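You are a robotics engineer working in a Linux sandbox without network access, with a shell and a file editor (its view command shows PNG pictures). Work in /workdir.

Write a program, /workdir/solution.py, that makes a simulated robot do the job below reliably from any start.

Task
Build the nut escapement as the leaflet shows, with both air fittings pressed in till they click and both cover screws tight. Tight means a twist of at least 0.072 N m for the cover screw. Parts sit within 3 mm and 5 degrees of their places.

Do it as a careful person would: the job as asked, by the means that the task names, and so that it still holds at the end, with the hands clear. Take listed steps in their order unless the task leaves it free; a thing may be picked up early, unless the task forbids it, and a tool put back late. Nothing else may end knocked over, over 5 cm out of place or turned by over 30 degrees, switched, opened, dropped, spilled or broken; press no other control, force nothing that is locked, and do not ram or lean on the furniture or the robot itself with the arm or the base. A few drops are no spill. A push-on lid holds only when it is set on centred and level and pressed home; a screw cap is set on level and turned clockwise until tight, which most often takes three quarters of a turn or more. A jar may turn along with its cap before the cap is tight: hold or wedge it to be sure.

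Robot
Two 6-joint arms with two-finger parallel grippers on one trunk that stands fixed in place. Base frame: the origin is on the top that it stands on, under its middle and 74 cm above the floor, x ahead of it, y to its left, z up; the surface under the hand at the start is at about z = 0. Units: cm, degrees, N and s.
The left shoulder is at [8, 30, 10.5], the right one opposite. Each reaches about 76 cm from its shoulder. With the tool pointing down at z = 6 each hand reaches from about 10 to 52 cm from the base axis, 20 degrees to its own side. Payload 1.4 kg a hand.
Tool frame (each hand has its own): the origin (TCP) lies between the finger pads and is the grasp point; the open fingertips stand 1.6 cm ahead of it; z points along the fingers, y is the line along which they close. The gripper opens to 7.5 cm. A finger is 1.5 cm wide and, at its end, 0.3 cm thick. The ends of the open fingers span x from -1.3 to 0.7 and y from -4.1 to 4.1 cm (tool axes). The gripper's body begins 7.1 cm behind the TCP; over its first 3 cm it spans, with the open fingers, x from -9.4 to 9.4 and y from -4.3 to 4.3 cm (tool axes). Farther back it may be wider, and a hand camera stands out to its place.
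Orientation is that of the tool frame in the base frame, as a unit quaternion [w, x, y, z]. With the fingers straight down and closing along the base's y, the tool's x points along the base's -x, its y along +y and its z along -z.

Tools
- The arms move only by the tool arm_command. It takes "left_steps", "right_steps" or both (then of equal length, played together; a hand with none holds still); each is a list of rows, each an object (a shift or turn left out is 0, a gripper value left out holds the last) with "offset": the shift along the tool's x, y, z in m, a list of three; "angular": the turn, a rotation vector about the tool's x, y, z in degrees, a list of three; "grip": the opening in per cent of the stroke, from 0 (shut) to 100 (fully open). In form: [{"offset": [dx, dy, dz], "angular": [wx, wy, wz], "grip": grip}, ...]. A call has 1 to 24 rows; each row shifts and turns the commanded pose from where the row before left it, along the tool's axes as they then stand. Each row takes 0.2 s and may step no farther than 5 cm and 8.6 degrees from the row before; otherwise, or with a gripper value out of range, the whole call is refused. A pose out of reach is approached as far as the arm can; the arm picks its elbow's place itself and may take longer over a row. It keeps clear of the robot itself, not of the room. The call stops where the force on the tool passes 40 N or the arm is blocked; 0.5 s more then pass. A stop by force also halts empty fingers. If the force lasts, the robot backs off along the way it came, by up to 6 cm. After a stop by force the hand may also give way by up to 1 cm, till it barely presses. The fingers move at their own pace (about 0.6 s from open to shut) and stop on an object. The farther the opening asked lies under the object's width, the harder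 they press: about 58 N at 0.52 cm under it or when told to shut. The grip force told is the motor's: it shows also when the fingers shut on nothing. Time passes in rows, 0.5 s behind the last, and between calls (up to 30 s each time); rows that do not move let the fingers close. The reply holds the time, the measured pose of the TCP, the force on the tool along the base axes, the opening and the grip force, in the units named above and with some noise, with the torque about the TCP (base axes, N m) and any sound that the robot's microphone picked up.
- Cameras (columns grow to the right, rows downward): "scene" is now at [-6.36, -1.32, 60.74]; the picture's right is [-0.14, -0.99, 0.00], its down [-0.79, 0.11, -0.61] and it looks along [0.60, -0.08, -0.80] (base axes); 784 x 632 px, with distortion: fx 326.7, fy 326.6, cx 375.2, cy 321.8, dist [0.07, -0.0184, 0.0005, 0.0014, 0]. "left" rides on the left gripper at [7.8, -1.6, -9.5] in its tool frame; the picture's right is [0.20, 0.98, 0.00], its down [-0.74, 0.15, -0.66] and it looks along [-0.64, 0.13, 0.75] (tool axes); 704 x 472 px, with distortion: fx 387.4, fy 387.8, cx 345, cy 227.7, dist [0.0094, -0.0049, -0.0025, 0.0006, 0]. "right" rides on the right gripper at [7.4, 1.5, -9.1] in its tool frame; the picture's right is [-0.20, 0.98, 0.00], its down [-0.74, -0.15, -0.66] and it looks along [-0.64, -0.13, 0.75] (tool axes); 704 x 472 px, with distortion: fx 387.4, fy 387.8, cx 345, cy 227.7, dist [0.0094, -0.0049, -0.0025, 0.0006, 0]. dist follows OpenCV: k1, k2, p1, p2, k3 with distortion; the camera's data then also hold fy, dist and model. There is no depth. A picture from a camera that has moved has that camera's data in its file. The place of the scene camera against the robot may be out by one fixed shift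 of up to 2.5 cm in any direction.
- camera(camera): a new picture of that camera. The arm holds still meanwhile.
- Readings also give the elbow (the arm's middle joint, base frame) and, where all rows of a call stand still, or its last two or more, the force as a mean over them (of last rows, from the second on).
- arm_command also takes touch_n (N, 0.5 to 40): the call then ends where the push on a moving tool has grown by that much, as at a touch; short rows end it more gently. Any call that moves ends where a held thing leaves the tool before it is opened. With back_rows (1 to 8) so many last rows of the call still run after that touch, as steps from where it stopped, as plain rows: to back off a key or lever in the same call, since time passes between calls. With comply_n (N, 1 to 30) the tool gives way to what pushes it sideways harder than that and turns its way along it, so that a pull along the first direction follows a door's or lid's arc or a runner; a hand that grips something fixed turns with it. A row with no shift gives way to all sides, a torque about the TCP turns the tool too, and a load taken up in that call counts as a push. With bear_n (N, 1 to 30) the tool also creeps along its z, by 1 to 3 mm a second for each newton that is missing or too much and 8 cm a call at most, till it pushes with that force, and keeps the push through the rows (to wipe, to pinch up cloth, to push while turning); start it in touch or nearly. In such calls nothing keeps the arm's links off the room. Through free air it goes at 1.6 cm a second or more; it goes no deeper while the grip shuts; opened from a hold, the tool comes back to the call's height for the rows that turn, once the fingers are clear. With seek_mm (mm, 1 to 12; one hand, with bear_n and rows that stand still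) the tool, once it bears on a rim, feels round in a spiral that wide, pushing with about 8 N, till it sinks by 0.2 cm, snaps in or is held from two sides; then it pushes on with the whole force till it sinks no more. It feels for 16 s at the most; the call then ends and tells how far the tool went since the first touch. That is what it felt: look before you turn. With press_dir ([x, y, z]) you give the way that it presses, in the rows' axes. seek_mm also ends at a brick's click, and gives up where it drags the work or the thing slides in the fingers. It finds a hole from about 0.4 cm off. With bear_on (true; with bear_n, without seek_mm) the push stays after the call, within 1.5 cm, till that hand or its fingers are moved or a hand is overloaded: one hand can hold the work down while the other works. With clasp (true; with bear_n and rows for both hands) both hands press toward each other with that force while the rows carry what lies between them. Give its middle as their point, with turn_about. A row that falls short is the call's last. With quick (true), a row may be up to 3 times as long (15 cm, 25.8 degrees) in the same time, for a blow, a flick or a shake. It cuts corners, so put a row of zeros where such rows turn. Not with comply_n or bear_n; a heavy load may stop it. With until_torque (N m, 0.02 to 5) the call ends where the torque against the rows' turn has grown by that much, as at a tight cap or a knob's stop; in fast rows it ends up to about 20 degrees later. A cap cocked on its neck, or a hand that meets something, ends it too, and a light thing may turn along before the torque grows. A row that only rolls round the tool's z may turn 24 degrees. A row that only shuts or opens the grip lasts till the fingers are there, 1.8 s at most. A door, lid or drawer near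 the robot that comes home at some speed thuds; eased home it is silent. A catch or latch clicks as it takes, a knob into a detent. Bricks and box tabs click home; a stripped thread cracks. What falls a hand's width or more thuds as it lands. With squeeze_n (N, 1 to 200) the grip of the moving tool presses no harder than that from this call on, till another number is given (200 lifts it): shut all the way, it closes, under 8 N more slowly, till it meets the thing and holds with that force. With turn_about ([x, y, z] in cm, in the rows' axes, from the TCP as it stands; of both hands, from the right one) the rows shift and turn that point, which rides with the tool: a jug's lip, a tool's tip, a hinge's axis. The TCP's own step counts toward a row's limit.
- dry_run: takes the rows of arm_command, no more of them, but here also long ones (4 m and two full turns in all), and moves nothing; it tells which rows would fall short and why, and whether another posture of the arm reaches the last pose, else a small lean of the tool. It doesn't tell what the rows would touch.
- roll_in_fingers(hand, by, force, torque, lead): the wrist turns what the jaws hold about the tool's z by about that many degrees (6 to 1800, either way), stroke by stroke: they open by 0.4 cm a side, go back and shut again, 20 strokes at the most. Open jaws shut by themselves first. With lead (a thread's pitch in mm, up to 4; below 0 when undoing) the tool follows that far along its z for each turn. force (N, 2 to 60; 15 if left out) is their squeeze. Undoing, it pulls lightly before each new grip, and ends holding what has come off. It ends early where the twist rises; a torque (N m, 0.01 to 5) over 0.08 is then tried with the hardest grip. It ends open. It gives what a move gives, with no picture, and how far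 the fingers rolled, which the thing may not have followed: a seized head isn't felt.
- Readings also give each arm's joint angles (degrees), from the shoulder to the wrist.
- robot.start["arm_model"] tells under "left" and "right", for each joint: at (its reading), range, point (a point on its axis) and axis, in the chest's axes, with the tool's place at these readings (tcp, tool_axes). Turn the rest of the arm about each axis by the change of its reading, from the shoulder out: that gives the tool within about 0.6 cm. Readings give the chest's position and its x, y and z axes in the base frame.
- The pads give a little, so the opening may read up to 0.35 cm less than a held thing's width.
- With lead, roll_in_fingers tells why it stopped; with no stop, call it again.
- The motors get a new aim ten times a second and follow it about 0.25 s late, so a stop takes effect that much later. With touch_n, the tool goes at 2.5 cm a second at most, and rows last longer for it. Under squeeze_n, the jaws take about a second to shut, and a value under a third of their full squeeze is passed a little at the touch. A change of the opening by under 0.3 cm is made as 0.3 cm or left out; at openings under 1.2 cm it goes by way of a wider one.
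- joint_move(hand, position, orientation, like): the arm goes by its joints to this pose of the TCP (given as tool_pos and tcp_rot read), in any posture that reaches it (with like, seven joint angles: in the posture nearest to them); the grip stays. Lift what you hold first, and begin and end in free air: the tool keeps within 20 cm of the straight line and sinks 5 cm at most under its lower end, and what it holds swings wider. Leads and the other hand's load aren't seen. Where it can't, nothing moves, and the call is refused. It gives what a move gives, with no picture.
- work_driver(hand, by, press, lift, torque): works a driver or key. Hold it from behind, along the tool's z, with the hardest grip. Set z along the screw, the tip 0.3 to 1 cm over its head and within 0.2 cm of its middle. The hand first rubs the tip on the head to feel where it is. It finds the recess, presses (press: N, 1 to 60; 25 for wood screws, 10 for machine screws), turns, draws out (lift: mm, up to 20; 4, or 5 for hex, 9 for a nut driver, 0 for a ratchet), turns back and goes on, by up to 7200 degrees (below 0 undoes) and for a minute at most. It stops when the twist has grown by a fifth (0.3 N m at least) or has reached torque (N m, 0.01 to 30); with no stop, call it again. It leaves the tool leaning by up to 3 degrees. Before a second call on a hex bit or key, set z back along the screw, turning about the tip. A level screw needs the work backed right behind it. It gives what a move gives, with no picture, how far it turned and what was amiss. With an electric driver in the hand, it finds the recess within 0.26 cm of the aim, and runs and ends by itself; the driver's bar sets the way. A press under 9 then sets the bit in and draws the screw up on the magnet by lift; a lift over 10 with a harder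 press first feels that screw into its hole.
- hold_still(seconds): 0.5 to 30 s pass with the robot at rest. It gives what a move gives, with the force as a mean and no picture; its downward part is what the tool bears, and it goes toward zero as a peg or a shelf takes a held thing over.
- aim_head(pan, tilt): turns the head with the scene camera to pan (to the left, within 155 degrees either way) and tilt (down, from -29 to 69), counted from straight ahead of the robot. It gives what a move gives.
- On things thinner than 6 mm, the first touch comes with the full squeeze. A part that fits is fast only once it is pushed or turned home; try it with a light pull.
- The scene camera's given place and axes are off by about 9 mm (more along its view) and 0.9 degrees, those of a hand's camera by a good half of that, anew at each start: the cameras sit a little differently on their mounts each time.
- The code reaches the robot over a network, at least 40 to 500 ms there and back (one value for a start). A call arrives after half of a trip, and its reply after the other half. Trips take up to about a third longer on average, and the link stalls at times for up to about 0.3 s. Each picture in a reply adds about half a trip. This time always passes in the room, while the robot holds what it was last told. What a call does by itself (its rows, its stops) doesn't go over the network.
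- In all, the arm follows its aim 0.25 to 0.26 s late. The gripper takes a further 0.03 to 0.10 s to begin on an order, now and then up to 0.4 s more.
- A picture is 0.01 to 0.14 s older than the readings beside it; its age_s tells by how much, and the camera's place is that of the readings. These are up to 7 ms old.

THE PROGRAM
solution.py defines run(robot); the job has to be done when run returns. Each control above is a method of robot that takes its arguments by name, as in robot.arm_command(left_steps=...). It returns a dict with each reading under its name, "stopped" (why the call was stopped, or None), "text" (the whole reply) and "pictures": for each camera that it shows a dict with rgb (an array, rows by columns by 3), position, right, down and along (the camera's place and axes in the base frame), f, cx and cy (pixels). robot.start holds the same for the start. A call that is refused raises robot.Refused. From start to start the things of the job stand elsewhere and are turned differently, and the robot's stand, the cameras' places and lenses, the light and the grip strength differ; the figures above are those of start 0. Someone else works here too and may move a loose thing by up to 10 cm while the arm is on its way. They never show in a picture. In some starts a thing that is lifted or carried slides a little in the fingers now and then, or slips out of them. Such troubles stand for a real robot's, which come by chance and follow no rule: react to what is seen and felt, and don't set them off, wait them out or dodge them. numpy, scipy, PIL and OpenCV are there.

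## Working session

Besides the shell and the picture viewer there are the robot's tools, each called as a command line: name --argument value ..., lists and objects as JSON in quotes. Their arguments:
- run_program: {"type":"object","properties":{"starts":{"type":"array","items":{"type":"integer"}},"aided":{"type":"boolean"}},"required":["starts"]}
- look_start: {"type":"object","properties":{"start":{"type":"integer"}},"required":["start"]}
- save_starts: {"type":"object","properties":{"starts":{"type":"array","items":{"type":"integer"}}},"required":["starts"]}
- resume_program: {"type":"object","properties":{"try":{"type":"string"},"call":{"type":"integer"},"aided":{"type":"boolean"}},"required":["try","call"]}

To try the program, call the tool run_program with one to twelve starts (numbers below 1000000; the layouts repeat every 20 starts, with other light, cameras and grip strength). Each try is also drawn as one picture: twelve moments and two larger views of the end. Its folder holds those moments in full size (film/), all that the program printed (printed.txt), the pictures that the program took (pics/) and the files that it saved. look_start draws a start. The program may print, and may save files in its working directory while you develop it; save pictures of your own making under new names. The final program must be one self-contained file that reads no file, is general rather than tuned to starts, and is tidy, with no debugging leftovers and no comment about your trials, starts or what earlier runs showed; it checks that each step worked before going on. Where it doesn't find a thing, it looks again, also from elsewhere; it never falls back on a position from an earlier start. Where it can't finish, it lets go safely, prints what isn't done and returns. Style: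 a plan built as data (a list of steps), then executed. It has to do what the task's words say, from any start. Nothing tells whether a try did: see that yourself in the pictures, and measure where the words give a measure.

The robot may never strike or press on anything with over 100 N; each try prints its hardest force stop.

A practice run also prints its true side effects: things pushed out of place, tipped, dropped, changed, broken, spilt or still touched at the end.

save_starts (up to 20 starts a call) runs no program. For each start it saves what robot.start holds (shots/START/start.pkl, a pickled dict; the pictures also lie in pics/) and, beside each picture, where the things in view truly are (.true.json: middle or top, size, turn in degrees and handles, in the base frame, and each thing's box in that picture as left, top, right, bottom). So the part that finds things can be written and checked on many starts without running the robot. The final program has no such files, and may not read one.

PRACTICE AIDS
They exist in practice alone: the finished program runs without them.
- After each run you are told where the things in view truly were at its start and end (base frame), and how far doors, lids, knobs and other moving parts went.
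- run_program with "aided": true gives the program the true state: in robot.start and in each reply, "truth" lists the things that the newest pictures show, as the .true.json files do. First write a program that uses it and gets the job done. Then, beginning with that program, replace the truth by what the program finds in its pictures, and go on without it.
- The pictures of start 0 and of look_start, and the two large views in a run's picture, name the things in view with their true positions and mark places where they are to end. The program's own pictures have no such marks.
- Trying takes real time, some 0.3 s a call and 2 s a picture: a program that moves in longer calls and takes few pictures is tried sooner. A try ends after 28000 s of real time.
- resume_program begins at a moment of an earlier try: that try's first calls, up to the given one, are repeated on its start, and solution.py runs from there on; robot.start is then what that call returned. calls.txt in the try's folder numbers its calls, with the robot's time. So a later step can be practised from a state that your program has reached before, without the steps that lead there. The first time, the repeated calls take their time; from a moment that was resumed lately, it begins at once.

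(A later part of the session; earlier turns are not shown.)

```bash
cd /workdir/dev; cat f_plan.py; cat h_run.py; cat x_debug.py
```

```text
from e_world import *


# ---------------------------------------------------------------------------
# Room for the hand: ways through the air, viewpoints and grasps
# ---------------------------------------------------------------------------

FINGERTIP = 1.47
PAD = np.array([0.12, 0.0, FINGERTIP - 0.55])
TIP_CORNERS = np.array([(0.72, 0.0, FINGERTIP), (-0.46, 0.0, FINGERTIP)])
TIP_ROOM = 0.1
PICK_GAP, RELEASE_GAP = 1.0, 0.6
PARKED = np.array([52.0, -20.0, 118.0, 60.0, 0.0, 0.0])
SHOULDER = Shape().rod((0, 0, 0), (0, 0, 17), 5.5, "dark")
MAST = Shape().rod((-4, 0, 0), (-4, 0, 4), 6.0, "dark").rod((-4, 0, 0), (-5, 0, 60), 3.0, "dark")


@functools.lru_cache(maxsize=None)
def hand_points(opening):
    """Points of the hand, and the room that each of them needs."""
    points = np.vstack([np.vstack([block.corners, block.skin(0.25 - 0.11 * block.corners[:, 2].mean())[0]])
                        for block in hand_shape(opening).blocks])
    return points, 0.08 + 0.065 * (FINGERTIP - points[:, 2])


def raised(tools, height):
    return shift(z=height) @ tools


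class Room:
    """What stands in the way of one arm."""

    def __init__(self, world, arm):
        self.arm = arm
        self.tall = [(MAST, np.eye(4))] + [(SHOULDER, shift(*other.shoulder[:2])) for other in world.arms]
        self.things = world.known()
        self.tall += [(thing.shape, thing.pose) for thing in self.things if thing.name == "leaflet"]
        self.height = 1.3 + max([5.1] + [apply(thing.pose, thing.shape.corners)[:, 2].max()
                                         for thing in self.things if thing.name != "leaflet"])

    def ease(self, tool, opening, moved=None, moved_to=None):
        """How many times the room it needs the hand has, at the fingertips and farther up."""
        local, needs = hand_points(round(opening, 1))
        points = apply(tool, local)
        gaps = points[:, 2].copy()
        for shape, placed in self.tall + [(thing.shape, moved_to if thing is moved else thing.pose) for thing in self.things]:
            near = np.linalg.norm(points - apply(placed, shape.middle), axis=1) < shape.radius + 3
            if near.any():
                gaps[near] = np.minimum(gaps[near], shape.gap(apply(inverse(placed), points[near])))
        return (gaps / needs).min(), (gaps / needs)[needs > 0.4].min()

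    def outline(self):
        """The corners of the hand and of what it holds."""
        corners = hand_shape(round(self.arm.opening, 1)).corners
        held = self.arm.held
        return np.vstack([corners, apply(held.pose, held.thing.shape.corners)]) if held else corners

    def airy(self, tool, points):
        return all(shape.gap(apply(inverse(where) @ tool, points)).min() > 3.0 for shape, where in self.tall)

    def hover(self, tool):
        """Link angles that hold the tool over all things, as like that pose as the arm and the room allow."""
        corners, points = self.outline(), np.vstack([self.outline(), hand_points(STROKE)[0][::5]])
        outward = unit((tool[:3, 3] - self.arm.shoulder) * (1, 1, 0))
        for back in (0, 2, -2, 4, -4, 7, -7, 10, 15, 20):
            tools = np.array([pose(tool[:3, 3] - back * outward, rotation(np.cross(outward, Z) * lean) @ tool[:3, :3])
                              for lean in range(0, 60, 3)])
            tools[:, 2, 3] += np.maximum(self.height - (tools[:, 2, :3] @ corners.T).min(axis=1) - tools[:, 2, 3], 0)
            links = self.arm.links_for(tools)
            links[:, 5] = np.clip(links[:, 5], JOINT_LOW[5] + 2, JOINT_HIGH[5] - 2)
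            for index in np.flatnonzero(joint_margin(links) > 1.5)[:1]:
                if self.airy(tools[index], points):
                    return links[index]
        return PARKED * (self.arm.outward, 1, 1, 1, 1, 1)

    def way(self, start, goal):
        """Link angles on a way over all things from one hovering pose to another."""
        count = 1 + int(np.abs(goal - start)[:5].max() / 10)
        return [self.hover(self.arm.true_pose(links)) for links in np.linspace(start, goal, count + 1)[1:-1]] + [goal]

    def viewpoint(self, point, distance, roll=0.0):
        """Link angles from which the camera has the point in view beside the fingers, and how poor that view is."""
        arm, options = self.arm, []
        azimuth = math.degrees(math.atan2(*(point - arm.shoulder)[1::-1]))
        for lean, spin, farther in itertools.product((-20, -10, 0, 10, 20, 30), (0, 35, -35, 70, -70), (0.8, 1, 1.25, 1.6, 2)):
            facing = turn(Z, azimuth) @ turn(Y, 180 - lean) @ turn(Z, wrap(roll + spin))
            sight = (facing @ arm.camera)[:3, :3] @ unit((0, -0.17, 1))
            tool = shift(*(point - farther * distance * sight - (facing @ arm.camera)[:3, 3])) @ facing
            links = arm.links_for(tool)
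            if joint_margin(links) > 2 and links[2] < 135 and apply(tool, self.outline())[:, 2].min() > self.height:
                options.append((angle_between(sight, -Z) / 30 + abs(spin) / 70 + 3 * abs(math.log(farther)), len(options), tool))
        for cost, _, tool in sorted(options):
            if self.airy(tool, hand_points(STROKE)[0]):
                return arm.links_for(tool), cost
        return None, math.inf


class Grip:
    """Where the pads meet a thing, the direction in which they close and the width between them, in its own frame."""

    def __init__(self, point, axis, width, cost=0.0):
        self.point, self.axis, self.width, self.cost = np.array(point, float), np.array(axis, float), width, cost


def round_grips(height, width):
    return [Grip((0, 0, height), rotation(Z * angle) @ X, width) for angle in range(0, 180, 15)]


GRIPS = {"plate": [Grip((0, 0, 0.4), Y, 4.8)],
         "rail": [Grip((0, 0, 0.5), Y, 1.5), Grip((2, 0, 0.5), Y, 1.5, 1.0), Grip((-2, 0, 0.5), Y, 1.5, 1.0)],
         "cover": [Grip((0, 0, 0.4), Y, 4.8), Grip((2, 0, 0.4), Y, 4.8, 0.7), Grip((-2, 0, 0.4), Y, 4.8, 1.0)],
         "guide": [Grip((0, 0, 0.9), X, 2.0), Grip((0, 0, 0.9), Y, 6.0, 1.0)],
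         "shuttle": [Grip((0, 0.36, 2.5), X, 2.4), Grip((0, 0.36, 2.75), X, 2.4, 1.0), Grip((0, -1.1, 1.9), Y, 4.4, 1.5)],
         "cylinder": [Grip((0, -0.2, 1.7), X, 3.0)],
         "sensor": round_grips(4.0, 1.36),
         "screw": round_grips(3.65, 0.88),
         "fitting": [Grip((0, 0, height), X, 1.28, 3 * abs(height - 1.6)) for height in (1.6, 1.3, 1.9)]
         + [Grip((aside, 0, 1.35), Z, 2.7, 1.0 + abs(aside)) for aside in (0, 0.35, -0.35)]}


class Grasp:
    """One arm's hold on a thing: 'tool' is the pose of the tool in the thing's frame."""

    def __init__(self, arm, grip, tool, cost):
        self.arm, self.grip, self.tool, self.cost = arm, grip, tool, cost

    def strain(self, placed, rise):
        """The cost of the joint limits for a thing placed so, and for lifting it from there."""
        links = [self.arm.links_for(raised(placed @ self.tool, height)) for height in (0.0, rise)]
        margin = np.minimum(joint_margin(links[0]), joint_margin(links[1]) + 2.0)
        return np.where(margin > 3.5, 8.0 / np.maximum(margin, 1.0) + np.maximum(links[0][..., 2] - 128, 0) / 8, math.inf)


def grasps_of(thing, arm, placed):
    """The grasps on a thing that lies so: its grips, each with the tool tipped and leaning by various angles."""
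    up, floor = placed[2, :3], apply(placed, thing.shape.corners)[:, 2].min()
    for grip, way, tip, lean in itertools.product(GRIPS[thing.name.split()[-1]], (1, -1), (0, 10, -10, 20, -20, 30, -30, 40, -40),
                                                  (0, 12, -12)):
        if abs(grip.axis @ up) > 0.5:
            continue
        down = unit(grip.axis * (grip.axis @ up) - up)
        axes = np.array([np.cross(way * grip.axis, down), way * grip.axis, down]).T @ rotation(X * lean) @ rotation(Y * tip)
        tool = pose(grip.point - axes @ PAD, axes)
        spread = (grip.width + PICK_GAP) / 2 * abs(math.sin(math.radians(lean)))
        lowest = apply(placed @ tool, TIP_CORNERS)[:, 2].min() - spread
        if tilt_of(placed) < 3 or tilt_of(placed) > 80:
            tool[:3, 3] += up * max(floor + TIP_ROOM - lowest, 0.0)
        if spread < 0.5:
            yield Grasp(arm, grip, tool, grip.cost + (tip / 28) ** 2 + abs(lean) / 3), lean == 0


class Planner:
    def __init__(self, world):
        self.world = world

    def crowding(self, room, thing, grasp, placed, gap):
        tips, body = room.ease(placed @ grasp.tool, min(grasp.grip.width + gap, STROKE), thing, placed)
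        return 2.0 / body if tips >= 1.0 else math.inf

    def pick_cost(self, room, thing, grasp, placed):
        cost = grasp.cost + grasp.strain(placed, 2.5)
        if cost == math.inf:
            return cost
        roomy = self.crowding(room, thing, grasp, placed, PICK_GAP)
        return cost + (roomy if roomy < math.inf else 2.0 + self.crowding(room, thing, grasp, placed, RELEASE_GAP))

    def seat_cost(self, room, thing, grasp, seats, rise):
        """The cost of the best of the seats for that grasp, and that seat."""
        tools = seats @ grasp.tool
        sight = (tools @ grasp.arm.camera)[:, 2, 2]
        costs = grasp.strain(seats, rise) + 6.0 * np.maximum(sight + 0.6, 0)
        options = [(costs[index] + self.crowding(room, thing, grasp, seats[index], RELEASE_GAP), index)
                   for index in np.argsort(costs)[:6] if costs[index] < math.inf]
        cost, index = min(options, default=(math.inf, 0))
        return cost, seats[index]

    def next_move(self, thing, seats, rise):
        """A grasp and where it takes the thing: to one of the seats, or else to a spot on the table that leads there."""
        rooms = {arm: Room(self.world, arm) for arm in self.world.arms}
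        placed = thing.guess()
        starts = [(self.pick_cost(rooms[arm], thing, grasp, placed), grasp, square)
                  for arm in rooms for grasp, square in grasps_of(thing, arm, placed)]
        starts = sorted((start for start in starts if start[0] < math.inf), key=lambda start: start[0])
        best = (math.inf, None, None)
        for cost, grasp, square in starts:
            if square and cost < best[0]:
                more, seat = self.seat_cost(rooms[grasp.arm], thing, grasp, seats, rise)
                best = min(best, (cost + more, grasp, seat), key=lambda move: move[0])
        if best[0] > 7.0:
            staged = self.staging(rooms, thing, [start[:2] for start in starts[:8]], seats, rise)
            if staged[0] < best[0]:
                return staged[1], staged[2], False
        return best[1], best[2], True

    def staging(self, rooms, thing, starts, seats, rise):
        """The cost, first grasp and spot for taking a thing to its seat by way of the table."""
        stance = thing.stance if thing.stance is not None and tilt_of(thing.stance) > 80 else UPRIGHT
        if not starts or (thing.shape.radius > 2 and thing.name.endswith("screw") and stance is UPRIGHT):
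            return math.inf, None, None
        stance = shift(*(-apply(stance, thing.shape.middle) * (1, 1, 0))) @ stance
        ends = [(grasp.cost + self.seat_cost(rooms[arm], thing, grasp, seats, rise)[0], grasp)
                for arm in rooms for grasp, square in grasps_of(thing, arm, stance) if square]
        ends = sorted((end for end in ends if end[0] < math.inf), key=lambda end: end[0])[:8]
        space = cv2.distanceTransform(np.pad(self.world.bare, 1).astype(np.uint8), cv2.DIST_L2, 5)[1:-1:2, 1:-1:2]
        spots, space = TABLE[::2, ::2][space > thing.shape.radius + 2], space[space > thing.shape.radius + 2]
        if not ends or not len(spots):
            return math.inf, None, None
        poses = np.repeat([[turn(Z, yaw) @ stance for yaw in range(0, 360, 20)]], len(spots), axis=0)
        poses[:, :, :3, 3] += spots[:, None]
        costs = (5.0 / (space - thing.shape.radius) + np.linalg.norm(spots - thing.middle, axis=1) / 40)[:, None]
        first, second = (np.array([cost + grasp.strain(poses, 2.5) for cost, grasp in options]) for options in (starts, ends))
        costs = costs + first.min(axis=0) + second.min(axis=0)
        best = (math.inf, None, None)
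        for index in zip(*np.unravel_index(np.argsort(costs, axis=None)[:300], costs.shape)):
            cost = costs[index]
            if cost + 1.0 < best[0]:
                grasps = [options[table[:, index[0], index[1]].argmin()][1] for options, table in ((starts, first), (ends, second))]
                cost += sum(self.crowding(rooms[grasp.arm], thing, grasp, poses[index], PICK_GAP) for grasp in grasps)
                best = min(best, (cost, grasps[0], poses[index]), key=lambda move: move[0])
        return best
from g_work import *


# ---------------------------------------------------------------------------
# The plan
# ---------------------------------------------------------------------------

class Step:
    """'seat' is the thing's place on its host (the base, if none is named), and 'entry' how far above that it first
    meets pins or a hole. 'slack' is how exactly it is to be aimed, and 'aside' how far off the seat."""

    def __init__(self, skill, thing, seat, entry, slack, host=None, aside=(0, 0, 0)):
        self.skill, self.thing, self.seat, self.entry, self.slack = skill, thing, seat, entry, slack
        self.host, self.aside = host, np.array(aside, float)


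PLAN = [Step(Worker.put_on, "plate", (-2.75, -3.25, 1.8), 2.5, 0.05),
        Step(Worker.put_on, "first rail", (-2.75, -4.9, 2.6), 1.7, 0.05),
        Step(Worker.put_on, "second rail", (-2.75, -1.6, 2.6), 1.7, 0.05),
        Step(Worker.put_on, "guide", (6.8, -2.45, 1.8), 1.4, 0.05),
        Step(Worker.slide_in, "shuttle", (4.5, -2.0, 1.8), 1.8, 0.035, aside=(0.02, 0.15, 0)),
        Step(Worker.put_on, "cylinder", (4.5, 4.75, 1.8), 1.2, 0.05),
        Step(Worker.put_on, "cover", (-2.75, -3.25, 3.6), 0.85, 0.05, aside=(-0.06, 0, 0)),
        Step(Worker.put_on, "sensor", (2.6, 0, 0.1), 1.7, 0.035, host="cover")]
ATTEMPTS = 2


def carry_out(worker, step):
    for _ in range(ATTEMPTS):
        try:
            step.skill(worker, step)
            return True
        except Setback as setback:
            print(f"Setback: {setback}.")
            worker.recover()
            if worker.seated(step):
                return True
    return False


def run(robot):
    worker = Worker(robot)
    worker.survey()
    for index, step in enumerate(PLAN):
        if not carry_out(worker, step):
            print("Not done: " + ", ".join(later.thing for later in PLAN[index:]) + ".")
            break
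    worker.park()
import pickle,time,traceback,warnings
np.set_printoptions(suppress=True,linewidth=220,precision=2)
LOG=open('log.txt','w');DBG={'n':0,'items':[],'shot':None,'w':None}
def log(*a):
    w=DBG['w'];t=max(x.reply['time'] for x in w.arms) if w else 0
    print('%6.1f #%d'%(t,DBG['n']),*a,file=LOG,flush=True)
def _flush():
    sh=DBG['shot']
    if sh is None: return
    im=cv2.resize(sh.picture.rgb[:,:,::-1],None,fx=2,fy=2,interpolation=cv2.INTER_CUBIC)
    for k,(view,T) in enumerate(DBG['items']):
        for u in view.edges(T)[2]:
            c=(u+.5)*2-.5;cv2.circle(im,(int(c[0]*16),int(c[1]*16)),12,[(0,255,0),(255,0,255),(0,255,255),(255,255,0)][k%4],-1,cv2.LINE_AA,4)
    if sh.arm: im=cv2.rotate(im,cv2.ROTATE_180)
    cv2.putText(im,str(DBG['n']),(5,28),0,1,(0,255,255),2);cv2.imwrite('o%03d.jpg'%DBG['n'],im,[1,88]);DBG['items']=[];DBG['shot']=None
def wrapm(cls,name,before=None,after=None):
    f=getattr(cls,name)
    def g(self,*a,**k):
        if before: before(self,*a,**k)
        r=f(self,*a,**k)
        if after: after(r,self,*a,**k)
        return r
    setattr(cls,name,g)
def _state(w):
    return dict(values=w.errors.values.copy(),spread=w.errors.spread.copy(),anchor=w.base_anchor,mats=w.mats,bare=w.bare.copy(),
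        things={n:(t.pose,t.stance,t.on_base,t.confirmed,t.last_spot) for n,t in w.things.items()},
        arms=[(a.joints.copy(),a.play,a.opening,a.camera,a.held and (a.held.thing.name,a.held.pose,a.held.settled,a.held.grip.__dict__),a.shoulder) for a in w.arms])
def _look(r,self,arm=None):
    _flush();DBG['n']+=1;DBG['shot']=r;p=r.picture
    d=dict(rgb=cv2.imencode('.png',p.rgb)[1],f=p.focal[0],fy=p.focal[1],cx=p.centre[0],cy=p.centre[1],dist=p.lens,position=r.stated[:3,3],right=r.stated[:3,0],down=r.stated[:3,1],along=r.stated[:3,2])
    pickle.dump(dict(pic=d,cam=arm.side if arm else 'scene',state=_state(self.world)),open('s%03d.pkl'%DBG['n'],'wb'))
wrapm(Worker,'look',after=_look)
def fs(s): return 'sup %.2f in %.2f out %.2f vis %.2f'%(s.match.support,s.inner,s.outer,s.match.in_sight)
def _acc(r,self,th,s):
    if s.shot is DBG['shot']: DBG['items'].append((s.view,s.match.seen))
    log('  seen',th.name,th.middle,'yaw %.0f tilt %.0f'%(yaw_of(th.pose),tilt_of(th.pose)),fs(s),'loose'*(s.stance is None))
wrapm(World,'accept',after=_acc)
def _base(r,self,s):
    DBG['items'].append((s.view,s.match.seen));log('  base',s.change,fs(s),'n',s.match.count,'sd',np.sqrt(np.diag(s.match.spread))[:3].round(3).tolist())
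wrapm(World,'take_base',after=_base)
wrapm(Thing,'forget',before=lambda self:log('  forget',self.name))
def _meas(r,self,shot):
    DBG['items'].append((r[0],r[1].seen));o=DBG.setdefault(id(self),self.settled);c=shift(*-PAD)
    log('  held',self.thing.name,twist_of(c@self.pose@inverse(c@o)),'sup %.2f n %d'%(r[1].support,r[1].count),'open',shot.arm.opening)
wrapm(Held,'measure',after=_meas)
def _sits(r,self,shot,th,seats):
    if th.pose is None: return log('SITS',th.name,r)
    T=inverse(shot.camera())@th.pose;v=self.view(shot,th,th.pose);DBG['items'].append((v,T));seat=max(seats,key=lambda e:np.trace(e[:3,:3].T@th.pose[:3,:3]))
    log('SITS',th.name,r,twist_of(inverse(seat)@th.pose),'sup %.2f'%fit([v],T,T,FIXED*.01,1).support)
wrapm(World,'sits',after=_sits)
def _fitted(r,self,shot,th):
    DBG['items'].append((self.view(shot,th,th.pose),inverse(shot.camera())@th.pose));log('  host',th.name,twist_of(th.on_base))
wrapm(World,'locate_fitted',after=_fitted)
def _call(r,self,control,**k):
    DBG['calls']=DBG.get('calls',0)+1
    DBG.setdefault('moves',[]).append((self.side,r['time'],self.aim.copy(),self.joints.copy(),self.held and self.held.thing.name,len(k.get(self.side+'_steps',())),self.force,self.opening))
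    if r['stopped'] or control not in('arm_command',) or 'heard' in r['text'].lower() or 'sound' in r['text'].lower():
        log('  CALL',control,r['stopped'],'|',[l for l in r['text'].split('\n') if not l.startswith(('left','right','chest','head pan','time','stopped'))])
wrapm(Arm,'call',after=_call)
wrapm(Arm,'trim',before=lambda self,*a:DBG.update(c0=DBG.get('calls',0)),after=lambda r,self,g,p,t,n=5:log('  trim',bool(r),DBG['calls']-DBG['c0'],self.miss(g,p),*(('bias',self.lag[:,0],'fr',self.lag[:,1]) if not r else ())))
wrapm(Worker,'height_over',after=lambda r,self,arm,seat:log('  height %.2f'%r,'off',twist_of(inverse(seat)@arm.true_pose()@arm.held.pose),'lag',arm.aim-arm.joints,'F',arm.force))
def _nm(r,self,th,*a): log('  plan',th.name,r[0] and (r[0].arm.side,r[0].grip.point,'tilt %.0f'%tilt_of(th.pose@r[0].tool@turn(X,180)),r[0].arm.links_for(th.pose@r[0].tool).round()),r[2],None if r[2] else r[1][:3,3])
wrapm(Planner,'next_move',after=_nm)
for _n in('put_on','slide_in','close_on','set_down','enter','let_go','recover','sweep','press_in','screw_in'):
    if hasattr(Worker,_n): wrapm(Worker,_n,before=lambda self,*a,_n=_n,**k:log(_n.upper()))
wrapm(Worker,'close_on',after=lambda r,self,th,g:log('  closed',g.arm.opening,g.grip.width))
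wrapm(Worker,'__init__',after=lambda r,self,robot:DBG.update(w=self.world))
wrapm(Setback,'__init__',before=lambda self,m:log('SETBACK',m))
_run=run
def run(robot):
    t0=time.process_time()
    try: _run(robot)
    except Exception: log(traceback.format_exc());print(traceback.format_exc()[-600:])
    pickle.dump(DBG.get('moves'),open('moves.pkl','wb'));_flush();w=DBG['w'];print('fitted',sum(t.fitted for t in w.things.values()),'pics',DBG['n'],'cpu %.0f'%(time.process_time()-t0))
```

```bash
cd /workdir/dev; cat g_work.py; cat ed.py st.py lg.sh mo.py truth.py build.py
```

```text
from f_plan import *


# ---------------------------------------------------------------------------
# Looking, picking up and putting down
# ---------------------------------------------------------------------------

class Setback(Exception):
    """Something didn't work out, and the step has to be tried again."""


class Held:
    """A thing in the fingers; 'pose' is told in the tool frame."""

    FIRM = spread_of(0.08, 0.03, 0.06, 0.5, 1.5, 0.5)
    SLID = spread_of(0.5, 0.04, 0.4, 0.8, 10.0, 0.8)

    def __init__(self, thing, grip, held_pose):
        self.thing, self.grip, self.pose, self.settled = thing, grip, held_pose, held_pose

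    def measure(self, shot):
        view, back = View(shot.picture, self.thing.shape, shot.screens[:1]), inverse(shot.arm.camera)
        from_pads = shift(*-PAD) @ self.settled
        match = best_fit([view], back @ self.settled, carried(self.FIRM, from_pads))
        if match.support < 0.88:
            slid = best_fit([view], back @ self.settled, carried(self.SLID, from_pads), 10)
            if slid.support > max(match.support + 0.07, 0.6):
                match, self.settled = slid, shot.arm.camera @ slid.seen
        self.pose = shot.arm.camera @ match.seen
        shot.screens[1] = (self.thing.shape, match.seen)
        return view, match


class Worker:
    def __init__(self, robot):
        self.robot, self.world = robot, World(robot)
        self.planner, self.arms = Planner(self.world), self.world.arms

    def look(self, arm=None):
        name = arm.side if arm else "scene"
        picture = self.robot.camera(camera=name)["pictures"][name]
        if arm:
            arm.read_picture(picture)
        return Shot(picture, self.world.mats[name], self.world.errors, self.arms, arm)

    def insist(self, arm, done):
        if arm.held and arm.opening < arm.held.grip.width - 0.55:
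            raise Setback(f"the {arm.held.thing.name} slipped out of the fingers")
        if not done:
            raise Setback(f"the {arm.side} arm was stopped")

    def rise(self, arm, opening=None):
        """Lifts the hand straight up till it is over all things."""
        room, here = Room(self.world, arm), arm.true_pose()
        height = room.height - apply(here, room.outline())[:, 2].min()
        if height > 0.5:
            self.insist(arm, arm.glide(raised(here, min(height, 3.0)), 1.0))
            if height > 3.5:
                self.insist(arm, arm.travel([room.hover(arm.true_pose())], opening))

    def go(self, arm, links, opening=None):
        """Takes the hand over all things to a hovering pose, with the other arm out of the way."""
        for each in sorted(self.arms, key=lambda each: each is arm):
            goal = links if each is arm else PARKED * (each.outward, 1, 1, 1, 1, 1)
            if np.abs(each.links() - goal).max() > 3.0:
                self.rise(each)
                way = Room(self.world, each).way(each.links(), goal)
                self.insist(each, each.travel(way, opening if each is arm else None))

    def park(self):
        self.go(self.arms[0], PARKED)

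    def look_at(self, point, distance, arms=None, roll=0.0):
        """A picture of that point by the arm that has the best view of it, or None."""
        options = [(*Room(self.world, arm).viewpoint(point, distance, roll), arm) for arm in arms or self.arms]
        links, _, arm = min(options, key=lambda option: option[1])
        if links is None:
            return None
        self.go(arm, links, STROKE)
        if arm.opening < STROKE - 0.2:
            arm.grip(STROKE)
        return self.look(arm)

    # -- Getting to know the robot and the table ------------------------------

    def calibrate_camera(self, arm):
        """Finds where the hand's camera truly sits from how it sees the fingers."""
        views, expected = [], inverse(arm.camera)
        poses = [(0, 5, 95, 60, 0, 0), PARKED, (30, 0, 100, 55, 0, 40), PARKED]
        for links, opening in zip(poses, (STROKE, 2.5, 5.0, 1.5)):
            self.insist(arm, arm.travel([np.multiply(links, (arm.outward, 1, 1, 1, 1, 1))], opening))
            views.append(View(self.look(arm).picture, fingers_shape(round(arm.opening, 2))))
            if links is PARKED:
                match = best_fit(views, expected, carried(spread_of(0.35, 0.35, 0.9, 0.6, 0.6, 0.6), expected), 12)
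                if match.support > 0.75:
                    break
        if match.support < 0.55:
            raise Setback(f"the {arm.side} camera doesn't show the fingers")
        arm.camera = inverse(match.seen)

    def scene_shots(self):
        """Pictures of the table with the arms out of the way: as the head stands, then turned aside."""
        self.park()
        for pan in (None, 30.0, -30.0):
            if pan is not None:
                self.robot.aim_head(pan=pan, tilt=55.0)
            shot = self.look()
            self.world.map_table(shot)
            yield shot

    def find_base(self):
        world = self.world
        world.base.pose = None
        for shot in self.scene_shots():
            sighting = world.search(shot, world.base, world.on_table, [UPRIGHT])
            if sighting and sighting.score > 0.8:
                world.anchor_base(sighting)
                leaflet = world.things["leaflet"]
                world.find(shot, [leaflet])
                for arm, roll in itertools.product(self.arms, (-70, 70)):
                    near = self.look_at(world.base.middle, 23.0, [arm], roll)
                    if near:
                        world.locate_base(near)
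                leaflet.pose = None
                return shot
        raise Setback("the base is nowhere to be seen")

    def survey(self):
        for arm in self.arms:
            self.calibrate_camera(arm)
        self.world.find(self.find_base(), self.world.missing())
        self.sweep(self.world.missing(), 4)

    def sweep(self, wanted, most):
        """Takes the hands' cameras to the least known parts of the table till the wanted things have turned up."""
        for point in self.world.blank_spots()[:most]:
            if all(thing.pose is not None for thing in wanted):
                break
            shot = self.look_at(point, 28.0)
            if shot:
                self.world.review(shot)

    def find(self, thing):
        """Makes sure that the thing's place is known."""
        world = self.world
        if thing.pose is None and thing.last_spot is not None:
            for roll in (0, 70):
                shot = thing.pose is None and self.look_at(thing.last_spot, 26.0, roll=roll)
                if shot:
                    world.review(shot, thing)
        if thing.pose is None:
            for other in world.known(world.base):
                other.pose = other.pose if other.confirmed or other.fitted else None
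            for shot in self.scene_shots():
                world.find(shot, world.missing(), thing)
                if thing.pose is not None:
                    break
        self.sweep([thing], 12)
        if thing.pose is None:
            raise Setback(f"the {thing.name} is nowhere to be seen")

    # -- Picking up -----------------------------------------------------------

    def take(self, thing, seats, rise):
        """Looks at the thing from close by and picks it up. Returns the spot for it on the table, if it needs one."""
        grasp = None
        for _ in range(5):
            self.find(thing)
            planned, before = grasp, thing.pose
            grasp, spot, final = self.planner.next_move(thing, seats, rise)
            if grasp is None and not thing.confirmed:
                shot = self.look_at(thing.middle, 20.0)
                if shot:
                    self.world.review(shot, thing)
                continue
            if grasp is None:
                raise Setback(f"no grasp fits the {thing.name} where it lies")
            arm = grasp.arm
            hover = Room(self.world, arm).hover(thing.guess() @ grasp.tool)
            if planned and thing.confirmed and planned.arm is arm and np.abs(hover - arm.links())[:5].max() < 15:
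                self.go(arm, hover, STROKE)
                self.close_on(thing, grasp)
                return None if final else spot
            self.go(arm, hover, STROKE)
            self.world.review(self.look(arm), thing)
        raise Setback(f"the {thing.name} doesn't stay put")

    def close_on(self, thing, grasp):
        arm, world = grasp.arm, self.world
        goal = thing.guess() @ grasp.tool
        opening = min(grasp.grip.width + PICK_GAP, STROKE)
        if Room(world, arm).ease(goal, opening)[0] < 1.0:
            opening = grasp.grip.width + RELEASE_GAP
        above = apply(thing.pose, thing.shape.corners)[:, 2].max() + 0.8 - apply(goal, TIP_CORNERS)[:, 2].min()
        self.insist(arm, arm.glide(raised(goal, above), opening=min(opening + 1.5, STROKE)))
        world.check(self.look(arm), thing)
        if thing.pose is None or norm(thing.pose[:3, 3] - (goal @ inverse(grasp.tool))[:3, 3]) > 1.0:
            raise Setback(f"the {thing.name} has moved")
        placed = thing.nearest_turn(goal @ inverse(grasp.tool))
        goal = placed @ grasp.tool
        self.insist(arm, arm.glide(raised(goal, above - 0.4), opening=opening))
        arm.trim(raised(goal, above - 0.4), PAD, np.array([0.1, 0.1, 0.3, 1.5, 1.5, 1.5]), 3)
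        self.insist(arm, arm.glide(raised(goal, 0.05), 0.6))
        arm.trim(goal, PAD, np.array([0.08, 0.08, 0.06, 1.2, 1.2, 1.2]), 4)
        before = inverse(arm.true_pose()) @ placed
        arm.grip(0.0)
        arm.grip(0.0)
        if not -0.5 < arm.opening - grasp.grip.width < 0.25:
            raise Setback(f"the fingers missed the {thing.name}")
        point, axis = apply(before, grasp.grip.point), before[:3, :3] @ grasp.grip.axis
        squared = shift(point[0], 0, point[2]) @ pose(matrix=swing(axis, np.sign(axis[1]) * Y)) @ shift(*-point) @ before
        arm.held = Held(thing, grasp.grip, squared)
        thing.forget()
        arm.change_load()

    # -- Putting down ---------------------------------------------------------

    def carry(self, arm, placed):
        """Brings the held thing to that pose, which is in free air."""
        goal = placed @ inverse(arm.held.pose)
        self.rise(arm)
        try:
            self.go(arm, Room(self.world, arm).hover(goal))
            self.insist(arm, arm.glide(goal))
        finally:
            arm.held.thing.last_spot = arm.true_pose()[:3, 3] * (1, 1, 0)

    def let_go(self, arm):
        held = arm.held
        held.thing.pose, held.thing.stance = arm.true_pose() @ held.pose, None
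        arm.held = None
        arm.grip(min(held.grip.width + RELEASE_GAP, STROKE))
        arm.change_load()
        self.rise(arm)

    def set_down(self, arm, spot):
        thing = arm.held.thing
        self.carry(arm, raised(spot, 1.5))
        shot = self.look(arm)
        arm.held.measure(shot)
        goal = spot @ inverse(arm.held.pose)
        self.insist(arm, arm.glide(raised(goal, 0.3), 0.7))
        self.insist(arm, arm.glide(raised(goal, -0.2), 0.3, free=False))
        self.let_go(arm)
        thing.pose, thing.stance, thing.confirmed = spot, thing.stance_of(spot), False

    def fetch(self, step):
        """Picks the thing up, by way of the table if need be, in a grasp that can take it to its seat."""
        thing = self.world.things[step.thing]
        for _ in range(4):
            spot = self.take(thing, self.seats(step), step.entry + 0.8)
            arm = next(arm for arm in self.arms if arm.held)
            if spot is None:
                return arm
            self.set_down(arm, spot)
        raise Setback(f"no grasp takes the {thing.name} to its seat")

    def seats(self, step):
        """The poses in which the thing is in its place."""
        world, period = self.world, self.world.things[step.thing].period
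        host = world.base.pose @ world.things[step.host].on_base if step.host else world.base.pose
        return np.array([host @ flat(*step.seat, yaw) for yaw in range(0, 360, period if period > 60 else 15)])

    def sight_seat(self, arm, step, index):
        """Measures the held thing and its seat in one picture."""
        shot = self.look(arm)
        arm.held.measure(shot)
        if not self.world.locate_base(shot):
            raise Setback("the base isn't where it was")
        if step.host:
            self.world.locate_fitted(shot, self.world.things[step.host])
        return self.seats(step)[index]

    def height_over(self, arm, seat):
        return (arm.true_pose() @ arm.held.pose)[2, 3] - seat[2, 3]

    def enter(self, arm, step):
        """Starts the held thing onto its pins or into its hole. Returns its seat."""
        held, seats = arm.held, self.seats(step)
        grasp = Grasp(arm, held.grip, inverse(held.pose), 0.0)
        seat = self.planner.seat_cost(Room(self.world, arm), held.thing, grasp, seats, step.entry + 0.8)[1]
        index = int(np.abs(seats - seat).sum(axis=(1, 2)).argmin())
        self.carry(arm, raised(seat, step.entry + 1.0))
        tolerance = np.array([step.slack, step.slack, 0.12, 0.8, 0.8, math.degrees(step.slack / held.thing.shape.radius) + 0.1])
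        for attempt, (along, across) in enumerate(PECKS):
            for look in range(3 if attempt % 4 == 0 else 1):
                if attempt % 4 == 0:
                    seat = self.sight_seat(arm, step, index)
                tool = seat @ inverse(held.pose)
                sideways = unit(tool[:3, 1] * (1, 1, 0))
                aside = 2 * step.slack * (along * np.cross(sideways, Z) + across * sideways) + self.world.base.pose[:3, :3] @ step.aside
                meeting = arm.links_for(shift(*aside) @ raised(tool, step.entry - 0.05))
                point = held.pose[:3, 3]
                sinking = -np.eye(6)[1] / joint_effects(arm.shoulder, meeting, apply(tool, point))[2, 1]
                ready = arm.true_pose(meeting - 0.35 * sinking)
                far = norm(arm.miss(ready, point)[:3])
                if far > 0.4:
                    self.insist(arm, arm.glide(raised(ready, 0.08), 0.5))
                arm.trim(ready, point, tolerance, 6)
                self.insist(arm, True)
                if look and far < 0.2:
                    break
            start = arm.links()
            depth = min(0.6, step.entry + 0.1)
            self.insist(arm, arm.follow([start + sinking * drop for drop in np.linspace(0.15, 0.3 + depth, 5)], rest=2)[0])
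            if self.height_over(arm, seat) < step.entry - 0.5 * depth:
                return seat
            self.insist(arm, arm.follow([start], rest=2)[0])
        raise Setback(f"the {step.thing} doesn't go in")

    def lower(self, arm, seat, slack=0.15):
        """Takes the held thing down to its seat, rocking it where it binds."""
        goal = seat @ inverse(arm.held.pose)
        self.insist(arm, arm.glide(raised(goal, -0.12), 0.35, free=False))
        for push in (0.4, 0.9, 1.5):
            if self.height_over(arm, seat) < slack:
                return True
            middle = arm.links_near(raised(goal, -push))
            rocking = [middle + (0, 0, 0, 1.5 * math.cos(angle), 1.5 * math.sin(angle), 0) for angle in np.arange(12) * np.pi / 3]
            self.insist(arm, arm.follow(rocking + [middle])[0])
        return self.height_over(arm, seat) < slack

    def confirm(self, arm, step):
        """Lets go and looks whether the thing sits in its place."""
        thing = arm.held.thing
        self.let_go(arm)
        arm.grip(STROKE)
        shot = self.look(arm)
        self.world.locate_base(shot)
        if not self.world.sits(shot, thing, self.seats(step)):
            raise Setback(f"the {step.thing} doesn't sit in its place")

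    def seated(self, step):
        """Looks whether a thing that was lost or let go near its seat has ended in it."""
        thing, seats = self.world.things[step.thing], self.seats(step)
        spot = thing.last_spot if thing.pose is None else thing.middle
        shot = spot is not None and norm((spot - seats[0, :3, 3])[:2]) < 5 and self.look_at(seats[0, :3, 3], 18.0)
        return bool(shot) and self.world.locate_base(shot) and self.world.sits(shot, thing, seats)

    # -- The steps --------------------------------------------------------------

    def put_on(self, step):
        arm = self.fetch(step)
        self.lower(arm, self.enter(arm, step))
        self.confirm(arm, step)

    def slide_in(self, step):
        """Lowers the thing into its channel a little off the stop, and then brings it up against that."""
        arm = self.fetch(step)
        seat = self.enter(arm, step)
        aside = shift(*self.world.base.pose[:3, :3] @ step.aside)
        self.lower(arm, raised(aside @ seat, 0.4))
        arm.trim(raised(seat, 0.2) @ inverse(arm.held.pose), arm.held.pose[:3, 3], np.array([0.04, 0.04, 0.12, 1, 1, 1]), 3)
        self.lower(arm, seat)
        self.confirm(arm, step)

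    def recover(self):
        """After a setback: sets down what is held, and gets the hands clear."""
        for arm in self.arms:
            if arm.held and arm.opening < arm.held.grip.width - 0.55:
                arm.held.thing.last_spot = arm.true_pose()[:3, 3] * (1, 1, 0)
                arm.held = None
                arm.change_load()
            if arm.held:
                self.let_go(arm)
            arm.grip(min(arm.opening + 0.8, STROKE))
            self.rise(arm)


PECKS = [(0, 0), (0, 0), (1, 0), (-1, 0), (0, 0), (0, 1), (0, -1), (2, 0), (-2, 0), (1, 1), (-1, -1), (1, -1), (-1, 1)]
def sub(f,a,b,n=1):
    f='/workdir/dev/'+f
    t=open(f).read();assert t.count(a)>=1,(f,a);assert n==0 or t.count(a)==1,('many',f,a);open(f,'w').write(t.replace(a,b))
def cut(f,a,b,new):
    """replace from a up to (not incl.) b"""
    f='/workdir/dev/'+f
    t=open(f).read();assert t.count(a)==1,(t.count(a),a);i=t.index(a);j=t.index(b,i+1) if b else len(t);open(f,'w').write(t[:i]+new+t[j:])
from dbg import *
from h_run import *
class Rob:
    def __init__(s,start): s.start=start
_start=pickle.load(open('/workdir/shots/0/start.pkl','rb'))
def state(run,n):
    """worker, shot as they were just after look n"""
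    d=pickle.load(open(glob.glob(f'/workdir/runs/{run}*')[0]+f'/s{n:03d}.pkl','rb'));s=d['state']
    k=Worker(Rob(_start));w=k.world
    w.errors.values,w.errors.spread,w.base_anchor,w.mats,w.bare=s['values'],s['spread'],s['anchor'],s['mats'],s['bare']
    for n_,(p,st,ob,c,ls) in s['things'].items():
        t=w.things[n_];t.pose,t.stance,t.on_base,t.confirmed,t.last_spot=p,st,ob,c,ls
    for a,(q,pl,op,cam,h,sh) in zip(w.arms,s['arms']):
        a.joints,a.play,a.opening,a.camera,a.shoulder=q,pl,op,cam,sh;a.aim=q.copy();a.reading=tool_pose(sh,q)
        if h:
            g=Grip((0,0,0),X,1);g.__dict__.update(h[3]);a.held=Held(w.things[h[0]],g,h[1]);a.held.settled=h[2]
    pic=dict(d['pic']);pic['rgb']=cv2.imdecode(pic['rgb'],1)
    arm={'left':w.arms[0],'right':w.arms[1]}.get(d['cam'])
    return k,Shot(pic,w.mats[d['cam']],w.errors,w.arms,arm)
#!/bin/sh
# lg.sh run from to
grep -v "${4:-  seen}\|SWEEP\|LET_GO\|CLOSE_ON" /workdir/runs/$1*/log.txt | awk -v a=$2 -v b=$3 '$1>=a && $1<=b' | sed 's/ out [0-9.]*//; s/  */ /g; s/array//g; s/\[ /[/g; s/ \]/]/g' | cut -c1-${5:-170}
import sys,glob,cv2
from mont import mont
run=glob.glob(f'/workdir/runs/{sys.argv[1]}*')[0];ims=[]
for n in sys.argv[2].split(','):
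    im=cv2.imread(f'{run}/o{int(n):03d}.jpg')
    if len(sys.argv)>5:
        x0,y0,x1,y1=map(int,sys.argv[5].split(','));im=im[y0:y1,x0:x1].copy();cv2.putText(im,n,(5,28),0,1,(0,255,255),2)
    ims.append(im)
mont(ims,int(sys.argv[3]),'/workdir/tmp/a.png',float(sys.argv[4]))
import json,glob,pickle,numpy as np
def things(s):
    out={}
    for cam in('scene','left','right'):
        for t in json.load(open(f'/workdir/shots/{s}/pics/000_{cam}.true.json'))['things']: out[t['name'],tuple(t['centre'])]=t
    return list(out.values())
import sys,re
mods=sys.argv[1:];out=[]
for m in mods:
    t=open(f'/workdir/dev/{m}.py').read()
    t=re.sub(r'^from [a-z]_\w+ import \*\n+','',t,flags=re.M)
    out.append(t.strip('\n'))
open('/workdir/solution.py','w').write('\n\n\n'.join(out)+'\n')
```

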